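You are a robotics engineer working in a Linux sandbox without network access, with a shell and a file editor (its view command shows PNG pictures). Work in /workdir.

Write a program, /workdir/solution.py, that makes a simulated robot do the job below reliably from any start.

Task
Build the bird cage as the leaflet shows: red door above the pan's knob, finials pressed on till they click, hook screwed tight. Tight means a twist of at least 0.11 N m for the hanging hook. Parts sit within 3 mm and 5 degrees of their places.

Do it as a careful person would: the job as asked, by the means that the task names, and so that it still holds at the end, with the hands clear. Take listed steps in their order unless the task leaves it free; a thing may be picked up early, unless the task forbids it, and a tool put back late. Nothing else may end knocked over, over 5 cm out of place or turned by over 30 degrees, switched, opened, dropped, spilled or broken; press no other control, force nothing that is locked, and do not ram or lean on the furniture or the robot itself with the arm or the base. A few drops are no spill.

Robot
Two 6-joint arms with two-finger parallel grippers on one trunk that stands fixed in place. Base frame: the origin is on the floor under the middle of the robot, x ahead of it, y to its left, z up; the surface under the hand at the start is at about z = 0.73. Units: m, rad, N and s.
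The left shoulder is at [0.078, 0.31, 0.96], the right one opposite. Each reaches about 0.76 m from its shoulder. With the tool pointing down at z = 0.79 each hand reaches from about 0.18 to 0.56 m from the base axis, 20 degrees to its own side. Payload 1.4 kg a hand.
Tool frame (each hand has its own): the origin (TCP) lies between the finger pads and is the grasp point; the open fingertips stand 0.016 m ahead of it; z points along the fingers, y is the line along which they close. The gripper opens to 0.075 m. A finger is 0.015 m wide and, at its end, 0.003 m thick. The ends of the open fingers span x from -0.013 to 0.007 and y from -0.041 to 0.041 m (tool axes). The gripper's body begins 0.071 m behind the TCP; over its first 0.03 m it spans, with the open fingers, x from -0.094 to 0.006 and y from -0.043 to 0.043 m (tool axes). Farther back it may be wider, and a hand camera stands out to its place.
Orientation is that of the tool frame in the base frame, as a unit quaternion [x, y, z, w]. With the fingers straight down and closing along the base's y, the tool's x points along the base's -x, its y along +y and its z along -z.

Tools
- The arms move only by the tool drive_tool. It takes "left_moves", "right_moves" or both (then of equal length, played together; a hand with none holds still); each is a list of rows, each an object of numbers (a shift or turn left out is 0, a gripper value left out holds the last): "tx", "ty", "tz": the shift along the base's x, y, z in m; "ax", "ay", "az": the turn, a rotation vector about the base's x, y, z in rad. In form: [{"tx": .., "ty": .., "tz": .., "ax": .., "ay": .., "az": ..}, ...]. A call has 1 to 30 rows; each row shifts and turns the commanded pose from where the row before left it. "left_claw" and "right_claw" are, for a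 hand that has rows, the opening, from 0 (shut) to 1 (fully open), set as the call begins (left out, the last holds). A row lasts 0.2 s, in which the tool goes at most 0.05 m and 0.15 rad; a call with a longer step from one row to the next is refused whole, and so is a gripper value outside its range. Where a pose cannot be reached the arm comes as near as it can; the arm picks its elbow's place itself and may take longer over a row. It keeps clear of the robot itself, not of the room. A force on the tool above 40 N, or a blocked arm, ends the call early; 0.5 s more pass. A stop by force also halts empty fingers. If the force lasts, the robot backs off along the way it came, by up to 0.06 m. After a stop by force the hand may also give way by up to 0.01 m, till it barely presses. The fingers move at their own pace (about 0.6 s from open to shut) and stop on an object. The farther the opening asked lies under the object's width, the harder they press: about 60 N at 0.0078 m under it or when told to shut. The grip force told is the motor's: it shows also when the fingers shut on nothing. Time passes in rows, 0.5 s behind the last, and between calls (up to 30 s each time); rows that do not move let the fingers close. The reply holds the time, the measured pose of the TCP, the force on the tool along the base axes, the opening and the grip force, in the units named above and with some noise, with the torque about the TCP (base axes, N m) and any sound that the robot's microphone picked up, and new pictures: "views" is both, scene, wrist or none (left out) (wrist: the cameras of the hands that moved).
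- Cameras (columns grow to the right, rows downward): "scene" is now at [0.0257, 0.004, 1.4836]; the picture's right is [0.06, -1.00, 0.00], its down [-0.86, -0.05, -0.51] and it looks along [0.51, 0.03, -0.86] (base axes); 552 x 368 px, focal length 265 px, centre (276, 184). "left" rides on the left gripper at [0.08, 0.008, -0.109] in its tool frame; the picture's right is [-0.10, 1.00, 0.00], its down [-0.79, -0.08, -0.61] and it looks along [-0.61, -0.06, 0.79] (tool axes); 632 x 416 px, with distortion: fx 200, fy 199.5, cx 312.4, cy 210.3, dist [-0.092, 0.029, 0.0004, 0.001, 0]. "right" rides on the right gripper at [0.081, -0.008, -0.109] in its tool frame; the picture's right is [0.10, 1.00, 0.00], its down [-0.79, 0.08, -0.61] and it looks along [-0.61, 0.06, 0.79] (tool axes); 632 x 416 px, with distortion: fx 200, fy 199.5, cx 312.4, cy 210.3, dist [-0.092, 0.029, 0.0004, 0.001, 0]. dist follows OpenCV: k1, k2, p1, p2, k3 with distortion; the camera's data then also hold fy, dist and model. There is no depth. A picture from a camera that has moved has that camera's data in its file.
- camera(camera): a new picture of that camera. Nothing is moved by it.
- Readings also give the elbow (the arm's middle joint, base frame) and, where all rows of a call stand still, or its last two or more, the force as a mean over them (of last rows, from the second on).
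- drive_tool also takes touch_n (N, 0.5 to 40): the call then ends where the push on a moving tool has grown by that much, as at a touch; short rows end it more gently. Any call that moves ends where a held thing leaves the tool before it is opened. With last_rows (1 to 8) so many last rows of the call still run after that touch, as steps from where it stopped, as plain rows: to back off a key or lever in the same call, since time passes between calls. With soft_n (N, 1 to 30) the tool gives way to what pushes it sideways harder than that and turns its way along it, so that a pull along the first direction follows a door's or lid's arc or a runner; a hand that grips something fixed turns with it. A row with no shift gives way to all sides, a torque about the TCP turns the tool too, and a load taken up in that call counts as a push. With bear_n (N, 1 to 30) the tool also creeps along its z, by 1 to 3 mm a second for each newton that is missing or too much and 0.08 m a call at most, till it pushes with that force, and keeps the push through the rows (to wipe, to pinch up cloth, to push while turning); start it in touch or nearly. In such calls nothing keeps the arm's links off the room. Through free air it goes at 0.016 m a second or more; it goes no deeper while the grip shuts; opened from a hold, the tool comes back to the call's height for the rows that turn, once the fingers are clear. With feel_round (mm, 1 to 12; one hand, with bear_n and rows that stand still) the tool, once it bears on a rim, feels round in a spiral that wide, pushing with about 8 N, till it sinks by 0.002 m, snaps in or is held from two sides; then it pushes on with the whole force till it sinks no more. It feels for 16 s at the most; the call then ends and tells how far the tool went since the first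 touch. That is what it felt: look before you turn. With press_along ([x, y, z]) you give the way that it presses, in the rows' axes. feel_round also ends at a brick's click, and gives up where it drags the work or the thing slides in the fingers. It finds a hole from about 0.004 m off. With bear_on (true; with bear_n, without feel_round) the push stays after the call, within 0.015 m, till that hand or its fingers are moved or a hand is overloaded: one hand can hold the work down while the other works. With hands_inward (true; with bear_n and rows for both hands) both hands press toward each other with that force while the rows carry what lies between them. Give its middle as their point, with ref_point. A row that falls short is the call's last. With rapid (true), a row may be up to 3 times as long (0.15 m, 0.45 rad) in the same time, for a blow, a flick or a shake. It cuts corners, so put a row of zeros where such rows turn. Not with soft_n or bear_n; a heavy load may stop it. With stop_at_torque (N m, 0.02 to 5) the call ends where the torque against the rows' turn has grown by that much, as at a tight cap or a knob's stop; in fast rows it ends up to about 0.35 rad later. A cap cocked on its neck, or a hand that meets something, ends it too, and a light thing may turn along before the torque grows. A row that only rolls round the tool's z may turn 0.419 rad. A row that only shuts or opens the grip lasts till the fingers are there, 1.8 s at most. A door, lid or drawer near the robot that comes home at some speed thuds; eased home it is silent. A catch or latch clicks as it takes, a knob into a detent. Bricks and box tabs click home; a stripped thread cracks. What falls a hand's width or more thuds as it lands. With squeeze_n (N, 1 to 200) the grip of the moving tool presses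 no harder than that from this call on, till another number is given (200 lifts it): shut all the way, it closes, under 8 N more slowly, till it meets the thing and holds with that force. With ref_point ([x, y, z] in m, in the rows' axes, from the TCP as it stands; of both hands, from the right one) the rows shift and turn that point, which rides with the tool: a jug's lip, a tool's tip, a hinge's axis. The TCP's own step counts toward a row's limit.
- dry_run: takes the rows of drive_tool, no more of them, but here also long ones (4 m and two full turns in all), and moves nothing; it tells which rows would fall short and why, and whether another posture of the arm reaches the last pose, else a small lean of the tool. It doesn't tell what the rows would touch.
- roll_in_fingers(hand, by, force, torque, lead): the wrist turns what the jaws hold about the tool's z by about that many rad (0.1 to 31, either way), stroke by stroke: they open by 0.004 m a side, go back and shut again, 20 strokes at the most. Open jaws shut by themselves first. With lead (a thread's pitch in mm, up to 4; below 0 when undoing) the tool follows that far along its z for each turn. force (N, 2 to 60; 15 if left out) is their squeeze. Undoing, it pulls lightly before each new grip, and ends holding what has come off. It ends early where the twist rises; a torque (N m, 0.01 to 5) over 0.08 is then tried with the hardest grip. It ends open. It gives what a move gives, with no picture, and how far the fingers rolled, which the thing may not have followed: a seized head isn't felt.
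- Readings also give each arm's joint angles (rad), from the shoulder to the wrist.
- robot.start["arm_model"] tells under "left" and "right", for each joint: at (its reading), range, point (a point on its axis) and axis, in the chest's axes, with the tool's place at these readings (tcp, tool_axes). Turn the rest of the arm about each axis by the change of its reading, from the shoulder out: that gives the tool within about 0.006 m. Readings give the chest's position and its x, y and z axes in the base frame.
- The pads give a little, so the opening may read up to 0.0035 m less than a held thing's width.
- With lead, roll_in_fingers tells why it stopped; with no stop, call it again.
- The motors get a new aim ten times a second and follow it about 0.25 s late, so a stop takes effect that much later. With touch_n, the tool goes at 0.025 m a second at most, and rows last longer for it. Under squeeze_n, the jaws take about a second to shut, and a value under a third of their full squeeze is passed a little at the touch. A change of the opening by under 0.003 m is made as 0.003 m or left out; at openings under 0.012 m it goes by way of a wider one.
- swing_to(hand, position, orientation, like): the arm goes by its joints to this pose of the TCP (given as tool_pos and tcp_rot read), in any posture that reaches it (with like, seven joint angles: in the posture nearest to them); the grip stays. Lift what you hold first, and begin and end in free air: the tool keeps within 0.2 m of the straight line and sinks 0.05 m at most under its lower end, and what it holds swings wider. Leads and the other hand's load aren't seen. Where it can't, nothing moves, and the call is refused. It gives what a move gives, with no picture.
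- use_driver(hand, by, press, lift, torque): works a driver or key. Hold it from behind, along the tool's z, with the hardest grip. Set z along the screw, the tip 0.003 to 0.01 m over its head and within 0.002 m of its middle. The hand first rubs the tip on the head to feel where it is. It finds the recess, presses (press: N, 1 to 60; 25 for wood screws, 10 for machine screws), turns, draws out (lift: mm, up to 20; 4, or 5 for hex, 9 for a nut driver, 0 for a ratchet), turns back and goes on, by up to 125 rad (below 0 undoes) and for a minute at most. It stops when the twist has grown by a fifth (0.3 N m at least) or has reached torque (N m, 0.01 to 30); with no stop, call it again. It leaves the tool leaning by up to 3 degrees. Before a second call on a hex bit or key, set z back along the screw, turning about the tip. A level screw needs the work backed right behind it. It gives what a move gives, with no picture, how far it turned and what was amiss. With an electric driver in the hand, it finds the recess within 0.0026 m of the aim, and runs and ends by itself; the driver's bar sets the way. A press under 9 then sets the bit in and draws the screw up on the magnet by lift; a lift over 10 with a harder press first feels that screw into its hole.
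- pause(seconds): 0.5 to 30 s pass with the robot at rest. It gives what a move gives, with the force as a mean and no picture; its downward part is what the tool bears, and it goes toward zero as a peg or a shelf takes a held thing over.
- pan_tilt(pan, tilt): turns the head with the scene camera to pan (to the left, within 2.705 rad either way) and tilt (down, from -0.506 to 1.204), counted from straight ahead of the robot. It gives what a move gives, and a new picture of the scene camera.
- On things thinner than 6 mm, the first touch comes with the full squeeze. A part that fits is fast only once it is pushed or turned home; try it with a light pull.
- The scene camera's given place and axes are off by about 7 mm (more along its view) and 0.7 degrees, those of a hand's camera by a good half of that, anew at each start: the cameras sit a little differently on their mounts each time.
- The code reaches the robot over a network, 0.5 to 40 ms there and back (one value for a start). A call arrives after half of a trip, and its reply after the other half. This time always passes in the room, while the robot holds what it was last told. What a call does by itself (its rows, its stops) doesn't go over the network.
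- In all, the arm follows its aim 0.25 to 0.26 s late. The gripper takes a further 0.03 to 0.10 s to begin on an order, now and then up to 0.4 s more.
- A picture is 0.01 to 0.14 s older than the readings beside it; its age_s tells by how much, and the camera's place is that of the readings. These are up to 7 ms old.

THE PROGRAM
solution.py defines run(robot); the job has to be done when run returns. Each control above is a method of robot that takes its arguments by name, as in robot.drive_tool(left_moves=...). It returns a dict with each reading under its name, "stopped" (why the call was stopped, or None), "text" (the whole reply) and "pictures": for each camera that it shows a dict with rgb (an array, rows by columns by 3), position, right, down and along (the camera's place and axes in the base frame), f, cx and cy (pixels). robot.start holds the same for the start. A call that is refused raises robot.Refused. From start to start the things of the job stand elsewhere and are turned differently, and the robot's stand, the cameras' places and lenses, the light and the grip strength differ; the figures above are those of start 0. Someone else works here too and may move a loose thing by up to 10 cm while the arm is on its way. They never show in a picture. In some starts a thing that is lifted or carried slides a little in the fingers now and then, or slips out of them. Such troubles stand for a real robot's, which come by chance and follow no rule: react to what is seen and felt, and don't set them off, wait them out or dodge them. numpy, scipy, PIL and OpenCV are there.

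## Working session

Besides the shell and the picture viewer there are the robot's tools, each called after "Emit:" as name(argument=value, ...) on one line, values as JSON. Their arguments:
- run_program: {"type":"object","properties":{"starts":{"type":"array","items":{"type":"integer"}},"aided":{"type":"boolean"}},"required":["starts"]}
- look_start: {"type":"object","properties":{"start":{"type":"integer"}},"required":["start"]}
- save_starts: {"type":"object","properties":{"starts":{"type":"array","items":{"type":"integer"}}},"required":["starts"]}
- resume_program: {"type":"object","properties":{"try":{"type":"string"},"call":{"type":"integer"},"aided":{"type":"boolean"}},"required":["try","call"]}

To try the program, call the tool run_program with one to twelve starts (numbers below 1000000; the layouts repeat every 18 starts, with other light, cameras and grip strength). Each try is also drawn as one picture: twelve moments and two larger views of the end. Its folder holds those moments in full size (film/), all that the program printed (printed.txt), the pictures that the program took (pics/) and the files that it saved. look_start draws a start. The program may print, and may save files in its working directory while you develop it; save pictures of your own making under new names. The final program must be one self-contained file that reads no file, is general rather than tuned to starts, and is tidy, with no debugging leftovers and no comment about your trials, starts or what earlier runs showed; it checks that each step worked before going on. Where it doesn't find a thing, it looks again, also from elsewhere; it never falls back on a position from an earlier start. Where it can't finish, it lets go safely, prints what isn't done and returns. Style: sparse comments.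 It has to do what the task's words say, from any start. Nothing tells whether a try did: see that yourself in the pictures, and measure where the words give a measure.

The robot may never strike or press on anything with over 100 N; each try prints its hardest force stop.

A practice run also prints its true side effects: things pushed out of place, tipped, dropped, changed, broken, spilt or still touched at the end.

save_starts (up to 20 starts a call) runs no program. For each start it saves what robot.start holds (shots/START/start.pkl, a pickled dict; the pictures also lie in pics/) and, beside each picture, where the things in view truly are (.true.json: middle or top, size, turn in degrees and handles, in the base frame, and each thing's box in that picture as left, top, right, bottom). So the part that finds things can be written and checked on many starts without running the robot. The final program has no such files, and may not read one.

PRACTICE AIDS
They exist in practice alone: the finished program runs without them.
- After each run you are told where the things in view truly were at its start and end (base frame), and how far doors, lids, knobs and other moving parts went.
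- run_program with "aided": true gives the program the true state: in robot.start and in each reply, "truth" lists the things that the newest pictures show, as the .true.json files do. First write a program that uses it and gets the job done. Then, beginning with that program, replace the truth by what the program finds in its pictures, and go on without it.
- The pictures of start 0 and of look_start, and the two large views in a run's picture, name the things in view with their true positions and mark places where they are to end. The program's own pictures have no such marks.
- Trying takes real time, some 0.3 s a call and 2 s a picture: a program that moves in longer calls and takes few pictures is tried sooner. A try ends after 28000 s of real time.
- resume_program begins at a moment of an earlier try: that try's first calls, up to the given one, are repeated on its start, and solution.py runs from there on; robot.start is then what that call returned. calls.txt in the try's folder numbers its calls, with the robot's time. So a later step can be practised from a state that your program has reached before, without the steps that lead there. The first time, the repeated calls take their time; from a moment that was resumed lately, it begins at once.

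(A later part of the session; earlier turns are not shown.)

```bash
cd /workdir && cat src/e_world.py src/f_find.py
```

```text
# ---------------------------------------------------------------- what is known about the scene

TABLE_Z = 0.73
ON_TABLE = spread(8, 8, 0.2, 0.1, 0.1, 4)


class Thing:
    """A pose relative to a parent; its uncertainty sits in the world's covariance."""

    def __init__(self, world, kind, parent, local, sd):
        self.world, self.kind, self.parent, self.local = world, kind, parent, local
        self.slots = world.enlist(self, sd)
        self.points, self.fit = 0, 0.0
        self.seated = False

    @property
    def pose(self):
        return self.local if self.parent is None else self.parent.pose @ self.local

    def jacobian(self):
        J = np.zeros((6, len(self.world.cov))) if self.parent is None else adjoint(inv(self.local)) @ self.parent.jacobian()
        J[:, self.slots] += np.eye(6)
        return J

    def nudge(self, step):
        self.local = self.local @ twist(step)

    def rides_on(self, other):
        return self is other or (isinstance(self.parent, Thing) and self.parent.rides_on(other)) or self.parent is other


class Linkage:
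    """Where a hand truly is: each joint has an unknown offset, gain, sag and a small wandering error."""

    WANDER = 0.003

    def __init__(self, world, start, side):
        self.world, self.side, self.chain = world, side, Chain(start, side)
        sag = (0, 0.002, 0.003, 0.01, 0.01, 0.01)
        self.slots = world.enlist(self, np.r_[np.full(6, 0.035), np.full(6, 0.012), sag, np.full(6, self.WANDER)])
        self.errors = np.zeros((4, 6))
        self.q, self.width = None, OPEN_WIDTH
        self.load = 0.0

    def read(self, reply):
        q = self.chain.joints(reply[self.side + '_joint angles'])
        T = self.chain.tool(q)
        J = T[:3, :3] @ self.chain.jacobian(q)[:3]
        q = q + J.T @ np.linalg.solve(J @ J.T + 0.02 * np.eye(3), reply[self.side + '_tool_pos'] - T[:3, 3])
        if self.q is not None:
            kept = np.exp(-np.linalg.norm(q - self.q) / 1.2)
            wander, cov = self.slots[18:], self.world.cov
            self.errors[3] *= kept
            cov[wander] *= kept
            cov[:, wander] *= kept
            cov[wander, wander] += (1 - kept ** 2) * self.WANDER ** 2
        self.q, self.width = q, reply[self.side + '_gripper_width']

    def terms(self, q):
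        return np.array([np.ones(6), q - (0, 0.4, 1.8, 0.4, 0, 0), self.chain.gravity(q, self.load), np.ones(6)])

    def true_joints(self, q):
        return q + (self.terms(q) * self.errors).sum(0)

    def bias(self, Q):
        """Quick estimate of the errors at many postures."""
        return self.true_joints(self.q) - self.q + (Q - self.q) * self.errors[1]

    def reach(self, T):
        """Readings at which the tool is about at these poses."""
        Q = self.chain.solve(T)
        return Q - self.bias(Q)

    def aim(self, T):
        q = self.reach(T)
        return q + self.chain.solve(T) - self.true_joints(q)

    @property
    def pose(self):
        return self.chain.tool(self.true_joints(self.q))

    def jacobian(self):
        J = np.zeros((6, len(self.world.cov)))
        J[:, self.slots] = np.tile(self.chain.jacobian(self.true_joints(self.q)), 4) * self.terms(self.q).ravel()
        return J

    def nudge(self, step):
        self.errors += step.reshape(4, 6)

    def bodies(self):
        T, points, _ = self.chain.frames(self.true_joints(self.q))
        fingers = [(mesh, T @ shift(0, s * self.width / 2, 0)) for mesh, s in zip(FINGER_MESHES, SIGNS)]
        links = [(LINK_MESH, pose(Rotation.align_vectors([b - a], [UP])[0].as_matrix(), a)) for a, b in zip(points[1:3], points[2:4])]
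        return fingers + [(PALM_MESH, T)] + links


class World:
    """One Kalman filter over the arms, the cameras and the things, fed by edges in the pictures."""

    def __init__(self, start):
        self.cov, self.nodes, self.things, self.fences = np.zeros((0, 0)), [], [], []
        self.table = Thing(self, None, None, shift(0, 0, TABLE_Z), spread(0, 0, 4, 0.1, 0.1, 0))
        self.head = Thing(self, None, None, EYE, np.zeros(6))
        self.cameras = {'scene': Thing(self, None, self.head, EYE, spread(5, 5, 8, 0.6, 0.6, 0.6))}
        self.arms = {side: Linkage(self, start, side) for side in ('left', 'right')}
        for side, arm in self.arms.items():
            arm.read(start)
            mount = inv(arm.pose) @ Picture(side, start['pictures'][side]).read
            self.cameras[side] = Thing(self, None, arm, mount, spread(2.5, 2.5, 4.2, 0.4, 0.4, 0.4))

    def enlist(self, node, sd):
        n = len(self.cov)
        self.cov = np.pad(self.cov, (0, len(sd)))
        self.cov[n:, n:] = np.diag(np.square(sd))
        self.nodes.append(node)
        return np.arange(n, n + len(sd))

    def add(self, kind, parent, local, sd):
        self.things.append(Thing(self, kind, parent, local, sd))
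        return self.things[-1]

    def of_kind(self, *kinds):
        return [t for t in self.things if t.kind in kinds]

    def nudge(self, step):
        for node in self.nodes:
            node.nudge(step[node.slots])

    def relative(self, thing, other):
        """Pose of a thing in another's frame, and its Jacobian as a twist in the thing's own frame."""
        M = inv(other.pose) @ thing.pose
        return M, thing.jacobian() - adjoint(inv(M)) @ other.jacobian()

    def attach(self, thing, parent):
        thing.local, J = self.relative(thing, parent)
        thing.parent = parent
        self.cov[thing.slots] = J @ self.cov
        self.cov[:, thing.slots] = self.cov @ J.T

    def reframe(self, thing, change):
        """Gives a thing a new frame, such as one turned round, without changing what is known."""
        A = adjoint(inv(change))
        thing.local = thing.local @ change
        self.cov[thing.slots] = A @ self.cov[thing.slots]
        self.cov[:, thing.slots] = self.cov[:, thing.slots] @ A.T

    def put(self, thing, parent, local, sd):
        thing.parent, thing.local = parent, local
        self.cov[thing.slots] = self.cov[:, thing.slots] = 0
        self.shake(thing, sd)

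    def shake(self, thing, sd, about=EYE):
        root = adjoint(about) * sd
        self.cov[np.ix_(thing.slots, thing.slots)] += root @ root.T

    def measure(self, H, residual, sd):
        K = self.cov @ H.T @ np.linalg.inv(H @ self.cov @ H.T + np.diag(np.square(sd)))
        self.nudge(K @ residual)
        self.cov -= K @ H @ self.cov

    def tie(self, thing, other, wanted, sd, about=EYE):
        """Takes as known, within sd at the frame 'about' on the thing, that it has this pose in the other's frame."""
        M, J = self.relative(thing, other)
        self.measure(adjoint(inv(about)) @ J, untwist(inv(M @ about) @ wanted @ about), sd)

    def doubt(self, thing, other, about=EYE):
        H = adjoint(inv(about)) @ self.relative(thing, other)[1]
        return np.sqrt(np.maximum(np.diag(H @ self.cov @ H.T), 0))

    def camera_pose(self, pic):
        if pic.camera == 'scene':
            self.head.local = pic.read
        return self.cameras[pic.camera].pose

    def bodies(self, pic):
        """Everything that may show in a picture: the things, then the fingers beside the camera, then the rest."""
        arms = sorted(self.arms.values(), key=lambda arm: arm.side != pic.camera)
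        view = inv(self.camera_pose(pic))
        found = [(t.kind.mesh, t.pose) for t in self.things] + arms[0].bodies() + arms[1].bodies()
        return [(mesh, view @ M) for mesh, M in found]

    def outline(self, pic, spacing, only=None):
        """Edge points, and for each body the Jacobian of its twist in the camera's frame."""
        camera, n = self.cameras[pic.camera], len(self.things)
        nodes = self.things + ([] if pic.camera == 'scene' else [camera.parent] * 2)
        wanted = range(len(nodes)) if only is None else [self.things.index(t) for t in only]
        outline = Outline(pic, self.bodies(pic), wanted, spacing)
        outline.usable = (outline.body < n) | outline.step
        shown, outline.slot = np.unique(outline.body, return_inverse=True)
        outline.nodes = [nodes[k] for k in shown]
        view, moved = inv(camera.pose), camera.jacobian()
        outline.frames = [view @ node.pose for node in outline.nodes]
        outline.H = np.array([adjoint(M) @ node.jacobian() - moved for node, M in zip(outline.nodes, outline.frames)])
        return outline

    def match(self, pic, done, spacing, search):
        """One round of fitting. 'done' is the correction made so far from this picture; the new total is returned."""
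        o = self.outline(pic, spacing)
        if len(o.uv) < 20:
            return done, None
        H = o.H.reshape(-1, len(self.cov))
        S = H @ self.cov @ H.T
        for k, M in enumerate(o.frames):
            flaw = adjoint(M) * spread(0.25, 0.25, 0.25, 0.1, 0.1, 0.1)
            S[6 * k:6 * k + 6, 6 * k:6 * k + 6] += flaw @ flaw.T
        root = np.linalg.cholesky(S + 1e-12 * np.eye(len(S)))
        A = np.zeros((len(o.uv), len(S)))
        for k in range(len(o.nodes)):
            A[o.slot == k] = o.gain[o.slot == k] @ root[6 * k:6 * k + 6]
        z = np.linalg.solve(root, H @ done)
        reach = np.percentile(np.linalg.norm(A, axis=1), 90)
        o.scan(np.clip(3 * reach + 3, 6, 60) if search else 6)
        o.offset += (A @ z)[:, None]
        if search and reach > 1.5:
            z = o.search(A, 1000 if reach < 5 else 5000)
        else:
            z = o.settle(A, z, (2.5, 2, 1.5, 1.2, 1))
        gain = self.cov @ np.linalg.solve(root, H).T
        self.nudge(gain @ z - done)
        weight = o.pull(A @ z, 1.0)[1]
        o.information, o.state_gain = (A.T * weight / 2.0 ** 2) @ A, gain
        o.agreement = o.agree(A @ z)
        return gain @ z, o

    def see(self, pic, watch=()):
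        """Updates all poses from a picture. Watched things may have been knocked or may have slipped."""
        done, o = self.match(pic, np.zeros(len(self.cov)), 6, True)
        for thing in watch:
            done = self.follow(pic, thing, done)
        for _ in range(4):
            before = done
            done, o = self.match(pic, done, 3.5, False)
            if o is None or np.abs((o.gain * (o.H @ (done - before))[o.slot]).sum(1)).max() < 2:
                break
        for thing in self.things:
            thing.points, thing.fit = 0, 0.0
        if o is None:
            return
        eye = np.eye(len(o.information))
        self.cov -= o.state_gain @ (eye - np.linalg.inv(eye + o.information)) @ o.state_gain.T
        self.cov = (self.cov + self.cov.T) / 2
        for k, node in enumerate(o.nodes):
            if isinstance(node, Thing):
                node.points, node.fit = (o.slot == k).sum(), o.agreement[o.slot == k].mean()

    def follow(self, pic, thing, done):
        """Tests whether a thing sits markedly better a little way off, and if so moves it there."""
        if isinstance(thing.parent, Linkage):
            about, sd = pose(None, inv(thing.local)[:3, 3]), spread(2.5, 2.5, 3, 4, 4, 4)
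        else:
            about, sd = EYE, spread(6, 6, 1, 0.7, 0.7, 4)
        o = self.outline(pic, 4, [t for t in self.things if t.rides_on(thing)])
        if len(o.uv) < 25:
            return done
        root = adjoint(about) * sd
        A = o.gain @ adjoint(inv(self.camera_pose(pic)) @ thing.pose) @ root
        o.scan(np.clip(3 * np.linalg.norm(A, axis=1).max(), 6, 40))
        z = o.search(A, 1500)
        still, moved = o.agree(0 * A[:, 0]).mean(), o.agree(A @ z).mean()
        if moved > still + 0.08 + 0.8 / np.sqrt(len(A)):
            self.shake(thing, sd, about)
            thing.nudge(root @ z)
            done = done.copy()
            done[thing.slots] += root @ z
        return done


# ---------------------------------------------------------------- finding things on the table

class Pattern:
    """Coloured points on a thing and on what it holds, and points around it where its main colour must end."""

    def __init__(self, kind):
        self.kind = kind
        self.members = [(kind, EYE)] + [(k, M) for k, M, _ in CONTENTS.get(kind, ())]
        rng = np.random.default_rng(0)
        corners = np.concatenate([apply(M, k.mesh.corners) for k, M in self.members])
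        low, high = corners.min(0), corners.max(0)
        points, stuffs = [], []
        for azimuth in range(45, 360, 90):
            eye = pose(rz(azimuth) @ rx(170 if kind is RACK else 155)) @ shift(0, 0, -1)
            seen = apply(inv(eye), corners)
            seen = seen[:, :2] / seen[:, 2:]
            xy = rng.uniform(seen.min(0), seen.max(0), (1500, 2))
            depth, _, stuff, _ = cast(xy, [(k.mesh, inv(eye) @ M) for k, M in self.members])
            points.append(apply(eye, np.c_[xy, np.ones(len(xy))] * depth[:, None]))
            stuffs.append(stuff)
        points, stuffs = np.concatenate(points), np.concatenate(stuffs)
        if kind in (CUP, RACK):
            stuffs[points[:, 2] < high[2] - (0.0005 if kind is CUP else 0.012)] = ANY
        present = [s for s in np.unique(stuffs) if s not in (ANY, SLATE) and (stuffs == s).sum() > 8]
        share = np.sqrt([(stuffs == s).sum() for s in present])
        pick = np.concatenate([rng.choice(np.flatnonzero(stuffs == s), int(n)) for s, n in zip(present, 100 * share / share.sum())])
        main = present[share.argmax()]
        own = points[stuffs == main]
        around = np.c_[rng.uniform(low[:2] - 0.03, high[:2] + 0.03, (2000, 2)), np.zeros(2000)]
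        gap = cdist(around[:, :2], own[:1500, :2]).min(1)
        around = around[(gap > 0.008) & (gap < (0.04 if kind is RACK else 0.02))][:50]
        around[:, 2] = np.percentile(own[:, 2], 80)
        order = rng.permutation(len(pick) + len(around))
        self.points = np.r_[points[pick], around][order]
        self.stuff = np.r_[stuffs[pick], np.full(len(around), main)][order]
        self.outside = order >= len(pick)
        self.size = np.linalg.norm(high[:2] - low[:2]) / 2


class Finder:
    def __init__(self, world, pic):
        self.world, self.pic = world, pic
        self.view = inv(world.camera_pose(pic))
        self.ground = world.table.pose
        scale = pic.f[0] / (1.15 * (world.camera_pose(pic)[2, 3] - TABLE_Z))
        tone = tones(cv2.GaussianBlur(pic.rgb, (0, 0), 0.7))
        light, chroma = np.ascontiguousarray(tone[..., 2]), tone[..., 0] + 1j * tone[..., 1]

        def bump(size):
            side = min(2 * int(size * scale / 2) + 3, 61)
            return cv2.morphologyEx(light, cv2.MORPH_TOPHAT, cv2.getStructuringElement(cv2.MORPH_ELLIPSE, (side, side)))

        grey = np.clip(2 - np.abs(chroma) / 0.15, 0, 1)
        self.maps = np.zeros((len(COLOUR_TABLE),) + light.shape, np.float32)
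        for stuff in (WOOD, CANE, BRASS, BEECH):
            pure = complex(*COLOURS[stuff][:2])
            self.maps[stuff] = np.clip(np.abs(chroma) / abs(pure) / 0.4 - 0.3, 0, 1) * np.exp(-(np.angle(chroma / pure) / 0.45) ** 4)
        self.maps[CHINA] = grey * np.clip(bump(0.014) / 0.25 - 0.15, 0, 1)
        self.maps[IVORY] = grey * np.clip(bump(0.035) / 0.4 - 0.4, 0, 1)
        self.maps[STEEL] = grey * np.clip((-tone[..., 0] - tone[..., 1]) / 0.08, 0, 1)
        self.maps[:, [0, -1]] = self.maps[:, :, [0, -1]] = 0

    def hidden(self, bodies):
        mask = np.zeros(self.maps.shape[1:], np.uint8)
        for mesh, M in bodies:
            quads = apply(self.view @ M, mesh.quads)
            for quad in np.rint(self.pic.project(quads[quads[..., 2].min(1) > 0.01])).astype(np.int32):
                cv2.fillConvexPoly(mask, quad, 1)
        return cv2.dilate(mask, np.ones((3, 3))) > 0

    def colour_score(self, pattern, places, count, maps):
        M = self.view @ self.ground
        P, stuff, outside = pattern.points[:count].astype(np.float32), pattern.stuff[:count], pattern.outside[:count]
        label = np.where(outside, -1, stuff)
        groups = (label[:, None] == np.unique(label)).astype(np.float32)
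        scores = []
        for part in np.array_split(places.astype(np.float32), len(places) // 8000 + 1):
            c, s = np.cos(np.radians(part[:, 2:])), np.sin(np.radians(part[:, 2:]))
            Q = np.stack([part[:, :1] + c * P[:, 0] - s * P[:, 1], part[:, 1:2] + s * P[:, 0] + c * P[:, 1], P[:, 2] + 0 * c], -1)
            uv = np.clip(np.rint(self.pic.project(apply(M, Q))), 0, self.pic.size - 1).astype(int)
            value = np.where(outside, 1 - self.maps[stuff, uv[..., 1], uv[..., 0]], maps[stuff, uv[..., 1], uv[..., 0]])
            scores.append(np.exp(np.log(value @ (groups / groups.sum(0)) + 0.03) @ groups.mean(0)))
        return np.concatenate(scores)

    def candidates(self, pattern, low, high, others, keep=10):
        """Best places by colour, within a rectangle and clear of the other things."""
        bodies = [(t.kind.mesh, t.pose) for t in others] + [b for arm in self.world.arms.values() for b in arm.bodies()]
        fine = np.where(self.hidden(bodies), np.minimum(self.maps, 0.15), self.maps)
        coarse = np.array([cv2.blur(cv2.dilate(m, np.ones((3, 3))), (3, 3)) for m in fine])
        step = np.clip(pattern.size / 7, 0.003, 0.011)
        grid = np.stack(np.meshgrid(np.arange(low[0], high[0], step), np.arange(low[1], high[1], step), [0]), -1).reshape(-1, 3)
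        grid = grid[self.pic.inside(self.pic.project(apply(self.view @ self.ground, grid)))]
        for thing in others:
            local = apply(inv(thing.pose) @ self.ground, grid)[:, :2]
            grid = grid[~((local > thing.kind.low[:2] - 0.008) & (local < thing.kind.high[:2] + 0.008)).all(1)]
        if not len(grid):
            return []
        turns = pattern.kind.turns
        places = np.concatenate([grid + (0, 0, yaw) for yaw in (np.arange(0, 360 / turns, 10) if turns else [0])])
        places = places[np.argsort(-self.colour_score(pattern, places, 30, coarse))[:8000]]
        rng, jitter = np.random.default_rng(0), np.array([step, step, 10 * (turns > 0)]) / 2
        for scale, count, maps in ((1, 800, coarse), (0.6, 400, fine), (0.3, 400, fine)):
            places = places[np.argsort(-self.colour_score(pattern, places, None, maps))]
            cells = np.unique(np.floor(places / (jitter * 2 + 1e-9)), axis=0, return_index=True)[1]
            places = places[np.sort(cells)[:count]]
            places = np.r_[places, np.repeat(places, 6, 0) + rng.normal(size=(6 * len(places), 3)) * jitter * scale]
        scores, found = self.colour_score(pattern, places, None, fine), []
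        while len(found) < keep and scores.max() > 0.3:
            k = scores.argmax()
            found.append((scores[k], self.ground @ pose(rz(places[k, 2]), np.r_[places[k, :2], 0])))
            scores[(np.linalg.norm(places[:, :2] - places[k, :2], axis=1) < 0.015) & (np.abs(wrap(places[:, 2] - places[k, 2])) < 12)] = 0
        return found

    def edge_score(self, members, X, sd=spread(4, 4, 0.5, 0.2, 0.2, 3)):
        """Share of the edges that are found, after settling the pose on them."""
        share = 0.0
        for scale in (1, 0.4):
            o = Outline(self.pic, [(k.mesh, self.view @ X @ M) for k, M in members], range(len(members)), 2)
            if len(o.uv) < 12:
                return 0.0, X
            A = o.gain @ adjoint(self.view @ X) * sd * scale
            o.scan(np.clip(3 * np.linalg.norm(A, axis=1).max(), 4, 30))
            z = o.search(A, 600)
            share, X = o.agree(A @ z).mean(), X @ twist(z * sd * scale)
        return share, X

    def find(self, pattern, low, high, others):
        """Score and pose of the likeliest place."""
        found = [(0.0, None, 0, 0)]
        for colour, X in self.candidates(pattern, low, high, others):
            edges, X = self.edge_score(pattern.members, X)
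            found.append(((colour + edges) / 2, X, colour, edges))
        return max(found, key=lambda f: f[0])
```

```bash
cd /workdir && cat src/g_plan.py src/h_hand.py src/i_grip.py
```

```text
# ---------------------------------------------------------------- keeping clear

FAR = 0.04
JOINT_SPAN = np.array([0.5, 0.45, 0.4, 0.25, 0.2, 0.12])
TRUNK = Kind('trunk', box(0, 1, 0, 1, 0, 1, ANY), [(-300, 150, -450, 450, 0, 925), (-100, 80, -60, 60, 900, 1600)], 1)


def link_balls(points):
    """Balls along the upper arm, forearm and wrist; points as Chain.frames gives them."""
    S, E, P, W = (points[..., k, :] for k in (1, 2, 3, 4))
    centres = [S + t * (E - S) for t in (0.1, 0.4, 0.7, 1)] + [E + t * (P - E) for t in (0.25, 0.5, 0.75, 1)] + [W]
    return np.stack(centres, -2), np.array([0.06, 0.06, 0.06, 0.06, 0.055, 0.05, 0.05, 0.05, 0.047])


def load_points(world, arm):
    """Points on whatever a hand carries, in the tool frame."""
    loads = [apply(inv(arm.pose) @ t.pose, t.kind.points) for t in world.things if t.rides_on(arm)]
    return np.concatenate(loads + [np.zeros((0, 3))])


class Space:
    """Clearance of one arm from the things, the fences around them, the trunk and the other arm."""

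    def __init__(self, world, arm, width, skip=(), load=None, alone=False):
        self.arm, self.floor = arm, world.table.pose[2, 3]
        self.obstacles = [(t.kind, inv(t.pose)) for t in world.things if t not in skip and not t.rides_on(arm)]
        self.obstacles += [(kind, EYE) for kind in world.fences + [TRUNK]]
        load = load_points(world, arm) if load is None else load
        self.balls = np.r_[hand_balls(width), np.c_[load, np.zeros(len(load))]]
        self.other = None
        if not alone:
            other = next(a for a in world.arms.values() if a is not arm)
            T, points, _ = other.chain.frames(other.true_joints(other.q))
            hand, (links, radii) = hand_balls(other.width), link_balls(points)
            self.other = np.r_[apply(T, hand[:, :3]), links], np.r_[hand[:, 3], radii]

    def clearance(self, Q):
        Q = np.atleast_2d(Q)
        T, points, _ = self.arm.chain.frames(Q + self.arm.bias(Q))
        links, link_radii = link_balls(points)
        P = np.concatenate([self.balls[:, :3] @ T[:, :3, :3].transpose(0, 2, 1) + T[:, None, :3, 3], links[:, 3:]], 1)
        radius = np.tile(np.r_[self.balls[:, 3], link_radii[3:]], len(Q))
        P = P.reshape(-1, 3)
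        gap = np.minimum(P[:, 2] - radius - self.floor, FAR)
        for kind, M in self.obstacles:
            local = apply(M, P)
            near = np.flatnonzero(np.maximum(kind.low - local, local - kind.high).max(1) < gap + radius)
            gap[near] = np.minimum(gap[near], kind.distance(local[near]) - radius[near])
        if self.other is not None:
            centres, radii = self.other
            low, high = (centres - radii[:, None]).min(0), (centres + radii[:, None]).max(0)
            near = np.flatnonzero(np.maximum(low - P, P - high).max(1) < gap + radius)
            for part in np.array_split(near, len(near) // 4000 + 1):
                gap[part] = np.minimum(gap[part], (cdist(P[part], centres) - radii).min(1) - radius[part])
        return gap.reshape(len(Q), -1).min(1)

    def path(self, start, goal, margin=0.022):
        """Postures that lead from start to goal, by a roadmap whose edges are checked only when needed."""
        ends = np.array([start, goal])
        tight = self.clearance(ends) - 0.002

        def free(Q):
            away = np.linalg.norm((Q[:, None] - ends) * JOINT_SPAN, axis=2)
            return self.clearance(Q) >= np.minimum((tight + 0.15 * away).min(1), margin)

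        def edge_free(a, b):
            Q = np.linspace(a, b, 3 + int(np.linalg.norm((b - a) * JOINT_SPAN) / 0.012))
            return free(Q[2::4] if len(Q) > 8 else Q[1:2]).all() and free(Q).all()

        if edge_free(start, goal):
            return [goal]
        rng = np.random.default_rng(0)
        for count, size in ((150, 0.6), (500, 1.0), (1200, 1.6)):
            mix = np.clip(rng.uniform(-0.5, 1.5, (count, 1)), 0, 1)
            T = self.arm.chain.tool(start + mix * (goal - start))
            T[:, :3, 3] += size * rng.normal((-0.03, 0, 0.13), (0.07, 0.07, 0.1), (count, 3))
            T[:, :3, :3] = Rotation.from_rotvec(size * rng.normal(0, 0.3, (count, 3))).as_matrix() @ T[:, :3, :3]
            Q = np.clip(self.arm.chain.solve(T), JOINT_LOW + 0.1, JOINT_HIGH - 0.1)
            Q = Q[joint_room(Q) > 0]
            Q = np.r_[ends, Q[free(Q)]]
            cost, checked = cdist(Q * JOINT_SPAN, Q * JOINT_SPAN) + 0.05, set()
            for _ in range(count // 3):
                total, before = dijkstra(cost, indices=0, return_predecessors=True)
                if not np.isfinite(total[1]):
                    break
                route = [1]
                while route[0]:
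                    route.insert(0, before[route[0]])
                for a, b in zip(route, route[1:]):
                    if (a, b) not in checked and not edge_free(Q[a], Q[b]):
                        cost[a, b] = cost[b, a] = np.inf
                        break
                    checked.add((a, b))
                else:
                    return list(Q[route[1:]])
        return None


# ---------------------------------------------------------------- moving a hand

ROW_KEYS = ('tx', 'ty', 'tz', 'ax', 'ay', 'az')
DEADBAND = np.array([2.6, 4.7, 3.8, 2.7, 4.0, 3.0]) * 1e-3


class Trouble(Exception):
    """A step has not worked."""


def row(shift=(0, 0, 0), turn=(0, 0, 0)):
    return dict(zip(ROW_KEYS, map(float, np.r_[shift, turn])))


def row_between(A, B):
    return row(B[:3, 3] - A[:3, 3], rotvec(B[:3, :3] @ A[:3, :3].T))


def steps_between(A, B, step, turn):
    return 1 + int(max(np.linalg.norm(B[:3, 3] - A[:3, 3]) / step, np.linalg.norm(rotvec(B[:3, :3] @ A[:3, :3].T)) / turn))


class Rig:
    """The robot and the world as it is known."""

    def __init__(self, robot):
        self.robot, self.world = robot, World(robot.start)
        self.reply, self.heard = robot.start, ''

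    def call(self, name, **arguments):
        try:
            self.reply = getattr(self.robot, name)(**arguments)
        except self.robot.Refused as refusal:
            raise Trouble(f'{name} was refused: {refusal}')
        self.heard += self.reply['text']
        for side, arm in self.world.arms.items():
            if side + '_joint angles' in self.reply:
                arm.read(self.reply)
        return self.reply

    def picture(self, camera):
        return Picture(camera, self.call('camera', camera=camera)['pictures'][camera])


class Hand:
    def __init__(self, rig, side):
        self.rig, self.side, self.world = rig, side, rig.world
        self.arm = self.world.arms[side]
        self.command = self.arm.q.copy()
        self.force = np.zeros(3)
        self.picture = None

    @property
    def pose(self):
        return self.arm.pose

    def drive(self, rows, width=None, **options):
        """Plays rows; True if they ran to their end."""
        if width is not None:
            options[self.side + '_claw'] = float(np.clip(width / OPEN_WIDTH, 0, 1))
        for k in range(0, len(rows), 30):
            reply = self.rig.call('drive_tool', **{self.side + '_moves': rows[k:k + 30]}, views='none', **options)
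            self.force = np.array(reply[self.side + '_force'])
            if reply['stopped'] or 'out of reach' in reply['text']:
                return False
        return True

    def follow(self, Q, pauses=(), **options):
        """Goes through postures, each a row apart. The command leads each joint by its friction."""
        before, lead = self.arm.q, np.clip(self.command - self.arm.q, -DEADBAND, DEADBAND)
        command, rows = self.command, []
        for k, (a, b) in enumerate(zip([before] + list(Q), Q)):
            lead = np.clip(lead + 4 * (b - a), -DEADBAND, DEADBAND)
            rows += [row_between(*self.arm.chain.tool([command, b + lead]))] + [row()] * (k in pauses)
            command = b + lead
        done = self.drive(rows + [row()], **options)
        moved = done & (np.abs(self.arm.q - before) > DEADBAND)
        self.command = self.arm.q + np.where(moved | (not done), lead, np.clip(command - self.arm.q, -DEADBAND, DEADBAND))
        return done

    def go(self, goal, width=None, skip=()):
        """Travels to a posture along a clear path."""
        space = Space(self.world, self.arm, max(self.arm.width, width or 0), skip)
        corners = space.path(self.arm.q, goal) if joint_room(goal) > 0 else None
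        if corners is None:
            raise Trouble(f'no clear way for the {self.side} hand')
        Q, pauses = [], []
        for a, b in zip([self.arm.q] + corners, corners):
            fine = self.arm.chain.tool(np.linspace(a, b, 9))
            count = max(np.abs(b - a).max() / 0.16, np.linalg.norm(np.diff(fine[:, :3, 3], axis=0), axis=1).max() * 8 / 0.036,
                        max(np.linalg.norm(rotvec(A[:3, :3].T @ B[:3, :3])) for A, B in zip(fine, fine[1:])) * 8 / 0.12)
            Q += list(np.linspace(a, b, int(count) + 2)[1:])
            pauses.append(len(Q) - 1)
        if not self.follow(Q, pauses, width=width):
            raise Trouble(f'the {self.side} hand was stopped on its way')

    def travel(self, T, **options):
        self.go(self.arm.aim(T), **options)

    def line(self, *goals, step=0.015, **options):
        """Moves the tool on straight lines through some poses."""
        Q = []
        for A, B in zip((self.pose,) + goals, goals):
            count = steps_between(A, B, step, 0.08)
            Q += [self.arm.aim(between(A, B, (k + 1) / count)) for k in range(count)]
        if joint_room(np.array(Q)).min() < -0.005:
            raise Trouble(f'out of reach for the {self.side} hand')
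        return self.follow(Q, **options)

    def look(self, *watch):
        self.picture = self.rig.picture(self.side)
        self.world.see(self.picture, watch)


# ---------------------------------------------------------------- ways to hold each part

class Grips:
    """Tool poses in a part's frame. Sizes in mm: the fingertips go 'depth' below the spot between the pads."""

    def __init__(self, kind, spots, tilts, best_tilt, depth, width, lift, entry, gap=8, squeeze=200, flat=True):
        self.width, self.opening = width * MM, (width + 2 * gap) * MM
        self.lift, self.entry, self.squeeze, self.flat = lift * MM, entry * MM, squeeze, flat
        balls, found = hand_balls(self.opening), []
        for spot, azimuths in spots:
            for azimuth in azimuths:
                for tilt in tilts:
                    s, c = np.sin(np.radians(tilt)), np.cos(np.radians(tilt))
                    bite = (depth - 5.2 * abs(s)) / (c + 0.37 * abs(s))
                    frame = at(*spot, azimuth)
                    G = frame @ pose(ry(-tilt) @ DOWN) @ at(0.37 * bite - 1, 0, bite - 16)
                    away = unit(UP - G[:3, 2])
                    if all((kind.distance(apply(G, balls[:, :3]) + d * away) - balls[:, 3]).min() > 0.0004 for d in (0, 0.02, 0.04)):
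                        found.append((G, frame, away, 0.003 * abs(tilt - best_tilt)))
        self.poses, self.frames, self.aways, self.costs = (np.array(a) for a in zip(*found))


def make_grips():
    around, ends, square = range(0, 360, 15), (0, 180), (0, 90, 180, 270)
    panel = dict(tilts=(15, 25, 35, 45, 55, 65), best_tilt=35, depth=17, width=5.8, lift=42, entry=125.5, gap=9)
    grips = {
        BASE: Grips(BASE, [((90 * s, y, 38), (90, 270)) for s in SIGNS for y in (-40, 0, 40)] + [((0, 71 * s, 38), ends) for s in SIGNS],
                    (0, 15, 30, 45, 55), 30, 9, 25, 0, 0),
        PAN: Grips(PAN, [((x, -72.5, 12), ends) for x in (-45, -30, 30, 45)], (0, 10, 20, 30, 40, 50), 20, 8, 5.5, 45, 0, gap=7),
        GRATE: Grips(GRATE, [((40 * s, 0, 12.5), around) for s in SIGNS], (0, 15, 30, 45), 20, 5, 41.4, 45, 10.6, gap=7, flat=False),
        CUP: Grips(CUP, [((0, 0, 27), around)], (0, 15, 30, 45), 25, 12, 36, 45, 9, gap=7, squeeze=14, flat=False),
        POST: Grips(POST, [((0, 0, z), square) for z in (130, 150)], (20, 30, 40, 50, 60), 45, 16, 21.4, 48, 31.5, gap=7),
        PERCH: Grips(PERCH, [((x, 0, 0), ends) for x in (-20, 0, 20)], (0, 10, 20, 30, 40), 15, 7.5, 9.8, 40, 52, gap=7),
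        ROOF: Grips(ROOF, [((0, 0, 42), around)], (0, 15, 30, 45), 25, 8, 27.8, 45, 21.5, flat=False),
        FINIAL: Grips(FINIAL, [((0, 0, 9), around)], (10, 20, 30, 40, 50), 30, 6, 17.8, 35, 13.5, gap=7, flat=False),
        HOOK: Grips(HOOK, [((0, 0, 9), np.arange(22.5, 360, 45))], (0, 15, 30, 40, 50), 30, 6, 23.5, 35, 11, gap=7),
    }
    for kind in (SHORT, LONG, DOOR):
        grips[kind] = Grips(kind, [((x, 0, 132), ends) for x in (-30, 0, 30)], **panel)
    return grips


def moved(T, offset):
    T = np.array(T)
    T[..., :3, 3] += offset
    return T


class Choice:
    """One hand, one grip and one of the equivalent seats."""

    def __init__(self, hand, grips, index, seat, score):
        self.hand, self.grips, self.seat, self.score = hand, grips, seat, score
        self.pose, self.frame, self.away = grips.poses[index], grips.frames[index], grips.aways[index]


def choose(hand, thing, grips, sources, targets, allowed=True, enough=20):
    """The best grip for carrying a part through some poses.

    'sources' are the poses of the part where it is taken, from its resting place on. 'targets' lists
    (seat, poses) in the same way for every place it may go to, from the final pose outward."""
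    def postures(poses):
        T = np.array([X @ grips.poses for X in poses])
        away = grips.aways @ poses[0][:3, :3].T
        return hand.arm.reach(np.r_[T, [moved(T[0], d * away) for d in (0.02, 0.05)]])

    skip = [t for t in hand.world.things if t.rides_on(thing)]
    space = Space(hand.world, hand.arm, grips.opening, skip, np.zeros((0, 3)), alone=True)
    taking = postures(sources) if sources else None
    leaving = [postures(poses) for _, poses in targets]
    room = np.array([joint_room(Q).min(0) for Q in leaving])
    if sources:
        room = np.minimum(room, joint_room(taking).min(0))
    rough = np.where((room > 0.03) & allowed, np.minimum(room, 0.25) - grips.costs, -np.inf)
    found, gaps = [], {}
    for target, index in zip(*np.unravel_index(np.argsort(-rough, axis=None), rough.shape)):
        if len(found) >= enough or not np.isfinite(rough[target, index]):
            break
        if index not in gaps:
            gaps[index] = space.clearance(taking[:, index]).min() if sources else FAR
        if gaps[index] > 0.0008:
            both = np.array([gaps[index], space.clearance(leaving[target][:, index]).min()])
            if both.min() > 0.0008:
                score = rough[target, index] + 0.15 * np.log(np.minimum(both, 0.012) / 0.012).sum()
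                found.append(Choice(hand, grips, index, targets[target][0], score))
    return max(found, key=lambda c: c.score, default=None)
```

```bash
cd /workdir && cat src/j_work.py src/k_job.py
```

```text
# ---------------------------------------------------------------- looking, taking and placing

PARKED = {'left': np.array([0.2, -0.45, 1.55, 1.0, 0, 0]), 'right': np.array([0, -0.45, 1.55, 1.0, 0, 0])}
KIT = (ROOF, BASE, GRATE, PAN, BLOCK, RACK, REST, STRIP, CUP, CUP)
TABLE_AREA = np.array([(0.18, -0.66), (0.78, 0.66)])


def fence(*blocks):
    return Kind('fence', box(0, 1, 0, 1, 0, 1, ANY), np.array(blocks) / MM, 1)


def extent(things):
    corners = np.concatenate([apply(t.pose, t.kind.points) for t in things])
    return corners.min(0), corners.max(0)


class Worker:
    def __init__(self, robot):
        self.rig = Rig(robot)
        self.world = self.rig.world
        self.hands = {side: Hand(self.rig, side) for side in ('left', 'right')}
        self.grips, self.patterns = make_grips(), {}
        self.votes = {}

    def one(self, kind):
        return self.world.of_kind(kind)[0]

    def park(self, hand):
        if np.abs(hand.arm.q - PARKED[hand.side]).max() > 0.1:
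            hand.go(PARKED[hand.side])

    def other(self, hand):
        return self.hands['left' if hand.side == 'right' else 'right']

    # ---- survey

    def pattern(self, kind):
        if kind not in self.patterns:
            self.patterns[kind] = Pattern(kind)
        return self.patterns[kind]

    def missing(self):
        return [kind for k, kind in enumerate(KIT) if len(self.world.of_kind(kind)) <= KIT[:k].count(kind)]

    def discover(self, pic):
        """Adds the things of the kit that this picture shows clearly."""
        world, finder = self.world, Finder(self.world, pic)
        for kind in self.missing():
            low, high = TABLE_AREA.copy()
            if kind is CUP and len(world.of_kind(BASE, ROOF)) == 2:
                high[0] = extent(world.of_kind(BASE, ROOF))[1][0] + 0.02
            score, X = finder.find(self.pattern(kind), low, high, world.things)[:2]
            if score > 0.66:
                camera = world.cameras[pic.camera]
                seen = inv(camera.pose) @ X
                thing = world.add(kind, world.table, inv(world.table.pose) @ X, spread(30, 30, 0.2, 0.1, 0.1, 6 * (kind.turns > 0)))
                world.tie(thing, camera, seen, spread(3, 3, 3, 2, 2, 2))
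                for member, M, sd in CONTENTS.get(kind, ()):
                    world.add(member, thing, M, sd)
        world.see(pic)
        self.tell_apart(pic)

    def tell_apart(self, pic):
        """Weighs which way the base and the panels face, and which panel is which."""
        for thing in self.world.of_kind(BASE, SHORT, LONG, DOOR):
            if thing.seated or isinstance(thing.parent, Linkage):
                continue
            if thing not in self.votes:
                forms = [(BASE, 0), (BASE, 180)] if thing.kind is BASE else [(SHORT, 0), (SHORT, 180), (LONG, 0), (DOOR, 0)]
                self.votes[thing] = dict.fromkeys(forms, 0.0), 0
            votes, turned = self.votes[thing]
            local = thing.local
            for kind, yaw in votes:
                thing.kind, thing.local = kind, local @ pose(rz(yaw - turned))
                o = self.world.outline(pic, 2, [thing])
                if len(o.uv):
                    o.scan(3)
                    votes[kind, yaw] += (o.agree(np.zeros(len(o.uv))) - 0.4).sum()
            thing.local = local
            thing.kind, yaw = max(votes, key=votes.get)
            self.world.reframe(thing, pose(rz(yaw - turned)))
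            self.votes[thing] = votes, yaw

    def viewpoints(self, hand, target, distances=(0.28, 0.22, 0.35), turn=0):
        """Postures from which the hand's camera has a point in clear view, the best first."""
        mount, found = self.world.cameras[hand.side].local, []
        heading = np.degrees(np.arctan2(*(target - hand.arm.chain.foot)[1::-1])) + turn
        for k, distance in enumerate(distances):
            for swing in range(-60, 61, 20):
                for slope in (35, 50, 65):
                    for below in (12, 22, 32):
                        sight = rz(heading + swing) @ ry(slope) @ (1, 0, 0)
                        R = rz(heading + swing) @ ry(slope + 37.7 - below - 90) @ DOWN
                        found.append((abs(swing) / 60 + abs(slope - 50) / 30 + abs(below - 18) / 30 + k / 2,
                                      pose(R, target - distance * sight - R @ mount[:3, 3])))
        Q = hand.arm.reach(np.array([T for _, T in sorted(found, key=lambda f: f[0])]))
        Q = Q[joint_room(Q) > 0.08][:60]
        return Q[Space(self.world, hand.arm, hand.arm.width).clearance(Q) >= FAR] if len(Q) else Q

    def view(self, hand, target, **options):
        Q = self.viewpoints(hand, np.asarray(target, float), **options)
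        if not len(Q):
            raise Trouble(f'the {hand.side} hand cannot look there')
        hand.go(Q[0])

    def scene_picture(self, pan=0.0, tilt=1.05):
        return Picture('scene', self.rig.call('pan_tilt', pan=pan, tilt=tilt)['pictures']['scene'])

    def survey(self):
        for hand in self.hands.values():
            self.park(hand)
        self.discover(self.scene_picture())
        for rounds, (x, y, azimuth, tilt) in enumerate(((0.34, 0.27, 5, 5), (0.34, 0.1, -30, 5), (0.3, 0.38, 15, 0), (0.44, 0.3, 0, 15))):
            if rounds > 1 and not self.missing():
                break
            for hand in self.hands.values():
                s = -hand.arm.chain.sign
                hand.travel(pose(rz(s * azimuth) @ ry(-tilt) @ DOWN, (x, s * y, TABLE_Z + (0.28 if s > 0 else 0.23))))
                hand.look()
                self.discover(hand.picture)
                if rounds:
                    self.park(hand)
            if self.missing():
                self.discover(self.scene_picture(0.35 * (-1) ** rounds, 0.95 + 0.05 * rounds))
        if self.missing():
            raise Trouble('not found: ' + ', '.join(kind.name for kind in self.missing()))
        self.set_fences()

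    def set_fences(self):
        """Nothing is known of the room beyond the kit, so the arms keep within its outline."""
        low, high = extent(self.world.things)
        self.front = low[0] + 0.01
        right = min(low[1] - 0.03, -0.39)
        near, far = extent(self.world.of_kind(BASE, ROOF))
        self.world.fences = [
            fence((0, 1, -1, right, 0, 2)),
            fence((0, 1, high[1] + 0.04, 1, 0, TABLE_Z + 0.17)),
            fence(*[(far[0] + 0.02 + 0.3 * z, 1.2, near[1] - 0.06, far[1], 0, TABLE_Z + z + 0.06) for z in np.arange(0, 0.3, 0.06)]),
            fence((high[0] + 0.15, 1.2, -1, 1, 0, 2))]

    # ---- taking and letting go

    def plan(self, thing, parent, seats, hands=None, entry=None):
        grips = self.grips[thing.kind]
        entry = grips.entry if entry is None else entry
        targets = [(seat @ turn, [moved(parent.pose @ seat @ turn, h * UP) for h in (0, entry / 2, entry + 0.025)])
                   for seat in seats for turn in thing.kind.symmetries()]
        sources = [thing.pose, moved(thing.pose, grips.lift * UP)]
        found = [choose(hand, thing, grips, sources, targets) for hand in hands or self.hands.values()]
        return max((c for c in found if c), key=lambda c: c.score, default=None)

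    def take(self, thing, choice):
        hand, grips, world = choice.hand, choice.grips, self.world
        holder = [thing.parent] if thing.parent in world.things else []

        def tool(back):
            return thing.pose @ moved(choice.pose, back * choice.away)

        hand.travel(tool(0.05), width=grips.opening)
        hand.look(*holder, thing)
        hand.line(tool(0.02))
        hand.look(thing)
        hand.line(tool(0.012), tool(0), step=0.006)
        hand.drive([row()], width=0, squeeze_n=grips.squeeze)
        if not max(grips.width - 0.005, 0.001) < hand.arm.width < grips.width + 0.003:
            raise Trouble(f'missed the {thing.kind.name}')
        world.attach(thing, hand.arm)
        world.shake(thing, spread(0.6, 2, 0.4, 1.5, 0.7, 3 if grips.flat else 0.7), choice.frame)
        world.tie(thing, hand.arm, inv(choice.pose), spread(99, 0.3, 99, 0.4, 99, 0.3 if grips.flat else 99), choice.frame)
        hand.arm.load = thing.kind.mass

    def lift(self, thing, choice):
        hand = choice.hand
        hand.line(moved(hand.pose, choice.grips.lift * UP), step=0.008)
        hand.look(thing)

    def let_go(self, thing, choice, parent):
        hand = choice.hand
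        self.world.attach(thing, parent)
        hand.drive([row()], width=choice.grips.opening)
        hand.arm.load = 0.0
        self.world.shake(thing, spread(0.7, 0.7, 0.7, 0.7, 0.7, 0.7))

    def withdraw(self, thing, choice):
        hand = choice.hand
        hand.line(moved(hand.pose, 0.045 * thing.pose[:3, :3] @ choice.away), step=0.01)


# ---------------------------------------------------------------- the job

CORNERS = [(x, y) for y in (70, -70) for x in (90, -90)]
PAN_SEAT = at(0, -12.2, 7.2)
SEATS = {
    GRATE: [at(0, 0, 35.2)],
    CUP: [at(40 * s, 0, 42.2) for s in SIGNS],
    POST: [at(x, y, 14.2) for x, y in CORNERS],
    SHORT: [at(90 * s, 0, 45.8, 90 * s) for s in SIGNS],
    PERCH: [at(0, 28 * s, 137.1) for s in (1, -1)],
    LONG: [at(0, 70, 45.8)],
    DOOR: [at(0, -70, 45.8)],
    ROOF: [at(0, 0, 185.6)],
    FINIAL: [at(x, y, 193.8) for x, y in CORNERS],
    HOOK: [at(0, 0, 232.4)],
}


def level(M):
    return pose(rz(yaw_of(M)), (M[0, 3], M[1, 3], 0))


class Job(Worker):
    def room_for(self, kind, poses, skip):
        """Least distance between a part at these poses and the other things."""
        P = np.concatenate([apply(X, kind.points) for X in poses])
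        P = P[P[:, 2] < TABLE_Z + 0.06][::2]
        obstacles = [(t.kind, t.pose) for t in self.world.things if t not in skip] + [(k, EYE) for k in self.world.fences]
        gap = FAR
        for other, M in obstacles:
            local = apply(inv(M), P)
            local = local[np.maximum(other.low - local, local - other.high).max(1) < gap]
            gap = min(gap, other.distance(local).min(initial=FAR))
        return gap

    def ease_of_work(self, B):
        """How far the joints stay from their limits while the cage is built at B."""
        left, right = (self.hands[side].arm for side in ('left', 'right'))

        def room(arm, kind, seats, heading=None):
            grips = self.grips[kind]
            G = grips.poses if heading is None else grips.poses[grips.frames[:, 0, 0] * heading > 0.5]
            T = np.array([B @ seat @ G for seat in seats])
            return np.minimum(*(joint_room(arm.reach(moved(T, h * UP))) for h in (0, grips.entry + 0.025))).max()

        rooms = [room(left, POST, [seat]) for seat in SEATS[POST]] + [room(left, k, SEATS[k]) for k in (LONG, DOOR)]
        rooms += [room(right, FINIAL, [seat]) for seat in SEATS[FINIAL]] + [room(right, k, SEATS[k]) for k in (ROOF, HOOK)]
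        rooms += [max(min(room(left, SHORT, [a], 1), room(right, SHORT, [b], -1)) for a, b in (SEATS[SHORT], SEATS[SHORT][::-1]))]
        return min(rooms) + 0.3 * np.mean(np.minimum(rooms, 0.4))

    def slide_base(self, route):
        """Grips a wall of the base and slides it over the table through some poses. False if no hand can."""
        base, world = self.one(BASE), self.world
        grips = self.grips[BASE]
        poses = [between(a, b, t) for a, b in zip([base.pose] + route, route) for t in (0.5, 1)]
        found = [choose(hand, base, grips, [base.pose], [(None, poses[::-1])]) for hand in self.hands.values()]
        choice = max((c for c in found if c), key=lambda c: c.score, default=None)
        if choice is None:
            return False
        hand = choice.hand
        self.park(self.other(hand))
        self.take(base, choice)
        hand.arm.load = 0.0
        held = inv(base.pose) @ hand.pose
        done = hand.line(*(X @ held for X in poses), step=0.008)
        world.put(base, world.table, level(inv(world.table.pose) @ base.pose), spread(3, 3, 0.2, 0.1, 0.1, 2))
        hand.drive([row()], width=grips.opening)
        hand.look(base)
        self.withdraw(base, choice)
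        hand.look(base)
        log('slid', done, mmdeg(untwist(inv(route[-1]) @ base.pose)))
        return True

    def bring_base_near(self):
        base = self.one(BASE)
        skip = [t for t in self.world.things if t.rides_on(base)]
        here, options = base.pose, []
        for x in np.arange(0.36, 0.5, 0.02):
            for y in np.arange(-0.08, 0.13, 0.02):
                for turn in (-15, 0, 15, 30):
                    B = pose(rz(turn - 90), (x, y, here[2, 3]))
                    if apply(B, BASE.mesh.corners)[:, 0].min() > self.front and self.room_for(BASE, [B], skip) > 0.015:
                        options.append((self.ease_of_work(B), B))
        options.sort(key=lambda o: -o[0])
        log('work poses', [(round(e, 2), B[:2, 3].round(2).tolist(), round(yaw_of(B))) for e, B in options[:4]])
        for _, B in options:
            for share in (0, 0.4, 0.7, 1):
                route = [pose(here[:3, :3], here[:3, 3] + (share * (B[0, 3] - here[0, 3]), 0, 0))] * (share > 0) + [B]
                poses = [between(a, b, t) for a, b in zip([here] + route, route) for t in np.linspace(0.15, 1, 6)]
                if self.room_for(BASE, poses, skip) > 0.006 and self.slide_base(route):
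                    return
        raise Trouble('the base cannot be brought within reach')

    def fit_pan(self):
        base, pan, world = self.one(BASE), self.one(PAN), self.world
        grips = self.grips[PAN]

        def drawn(out, up):
            return base.pose @ at(0, -out, up) @ PAN_SEAT

        targets = [(PAN_SEAT, [drawn(34, 1), drawn(95, 2), drawn(158, 3), drawn(158, 30)])]
        found = [choose(hand, pan, grips, [pan.pose, moved(pan.pose, grips.lift * UP)], targets) for hand in self.hands.values()]
        choice = max((c for c in found if c), key=lambda c: c.score, default=None)
        hand = choice.hand
        log('pan', hand.side, choice.score, choice.pose.round(2).tolist())
        self.park(self.other(hand))
        self.take(pan, choice)
        self.lift(pan, choice)
        hand.travel(drawn(158, 30) @ inv(pan.local))
        hand.look(pan, base)
        for out in (152, 146):
            hand.line(drawn(out, 3) @ inv(pan.local))
            hand.look(pan, base)
            log('pan off', mmdeg(untwist(inv(drawn(out, 3)) @ pan.pose)), mmdeg(world.doubt(pan, base)))
        for out in (110, 34):
            hand.line(drawn(out, 2 if out > 100 else 1) @ inv(pan.local), step=0.005, touch_n=6)
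            hand.look(pan, base)
            log('pan off', mmdeg(untwist(inv(drawn(out, 0)) @ pan.pose)))
        self.let_go(pan, choice, base)
        self.withdraw(pan, choice)
        hand.look(base, pan)

    def push_pan(self):
        base, pan, world = self.one(BASE), self.one(PAN), self.world
        poke = Grips(PAN, [((0, -106, 9), range(0, 360, 30))], (0, 15, 30, 45), 15, 6, 0, 0, 0, gap=0)
        found = [choose(hand, pan, poke, [pan.pose], [(None, [base.pose @ at(0, 10, 0) @ PAN_SEAT])]) for hand in self.hands.values()]
        choice = max((c for c in found if c), key=lambda c: c.score, default=None)
        hand = choice.hand
        self.park(self.other(hand))
        hand.travel(pan.pose @ moved(choice.pose, 0.04 * choice.away), width=0)
        hand.look(base, pan)
        hand.line(pan.pose @ choice.pose, step=0.008)
        start = hand.pose
        gap = PAN.distance(apply(inv(pan.pose) @ hand.pose, hand_balls(0)[:, :3])).min()
        way = gap + (inv(pan.pose) @ base.pose @ PAN_SEAT)[1, 3] + 0.004
        done = hand.line(moved(hand.pose, way * base.pose[:3, 1]), step=0.004, touch_n=6)
        log('push', gap, way, done, (hand.pose - start)[:3, 3] * 1000)
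        world.shake(base, spread(2, 3, 0, 0, 0, 1))
        world.put(pan, base, PAN_SEAT, spread(2, 3, 0.3, 0.2, 0.2, 0.7))
        hand.line(moved(hand.pose, -0.01 * base.pose[:3, 1]), moved(hand.pose, 0.05 * UP - 0.025 * base.pose[:3, 1]))
        hand.look(base, pan)
        log('pan off', mmdeg(untwist(inv(PAN_SEAT) @ pan.local)), mmdeg(world.doubt(pan, base)))
        pan.seated = base.seated = True

    def off_seat(self, thing, seat):
        """Shift and turn of a part from its seat, in the axes of the base."""
        M = inv(self.one(BASE).pose) @ thing.pose
        return np.r_[M[:3, 3] - seat[:3, 3], rotvec(M[:3, :3] @ seat[:3, :3].T)]

    def fit(self, thing, seat):
        base, world = self.one(BASE), self.world
        choice = self.plan(thing, base, [seat])
        hand, seat, entry = choice.hand, choice.seat, choice.grips.entry
        log('fit', thing.kind.name, hand.side, round(choice.score, 2), 'tilt %.0f' % (180 - tilt_of(choice.pose)), choice.frame[:3, 3] * 1000)
        self.park(self.other(hand))
        self.take(thing, choice)
        self.lift(thing, choice)

        def tool(height):
            return base.pose @ shift(0, 0, height) @ seat @ inv(thing.local)

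        hand.travel(tool(entry + 0.025))
        hand.look(thing, base)
        hand.line(tool(entry + 0.005))
        hand.look(thing, base)
        checkpoint(self, 'hover')
        for attempt in range(4):
            log('hover', mmdeg(self.off_seat(thing, seat)), mmdeg(world.doubt(thing, base)))
            hand.line(tool(entry + 0.003), tool(-0.002), step=0.004, touch_n=4)
            hand.look(thing, base)
            off = self.off_seat(thing, seat)
            log('down', mmdeg(off))
            if off[2] > entry - 0.003:
                hand.drive([row()] * 3, bear_n=8, feel_round=4, press_along=[0, 0, -1])
                hand.look(thing, base)
                off = self.off_seat(thing, seat)
                log('felt', mmdeg(off))
            if off[2] < 0.002:
                break
            hand.line(moved(hand.pose, (entry + 0.006 - off[2]) * UP))
            hand.look(thing, base)
        self.let_go(thing, choice, base)
        self.withdraw(thing, choice)
        hand.look(base, thing)
        log('seated', mmdeg(self.off_seat(thing, seat)), mmdeg(world.doubt(thing, base)))
        thing.seated = True

    def fit_all(self, kind):
        for seat in SEATS[kind]:
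            yield lambda seat=seat: self.fit(min((t for t in self.world.of_kind(kind) if not t.seated), key=lambda t: abs(t.pose[1, 3])), seat)

    def steps(self):
        yield self.survey
        yield self.fit_pan
        yield self.push_pan
        yield self.bring_base_near
        for kind in (GRATE, CUP, POST):
            yield from self.fit_all(kind)
```

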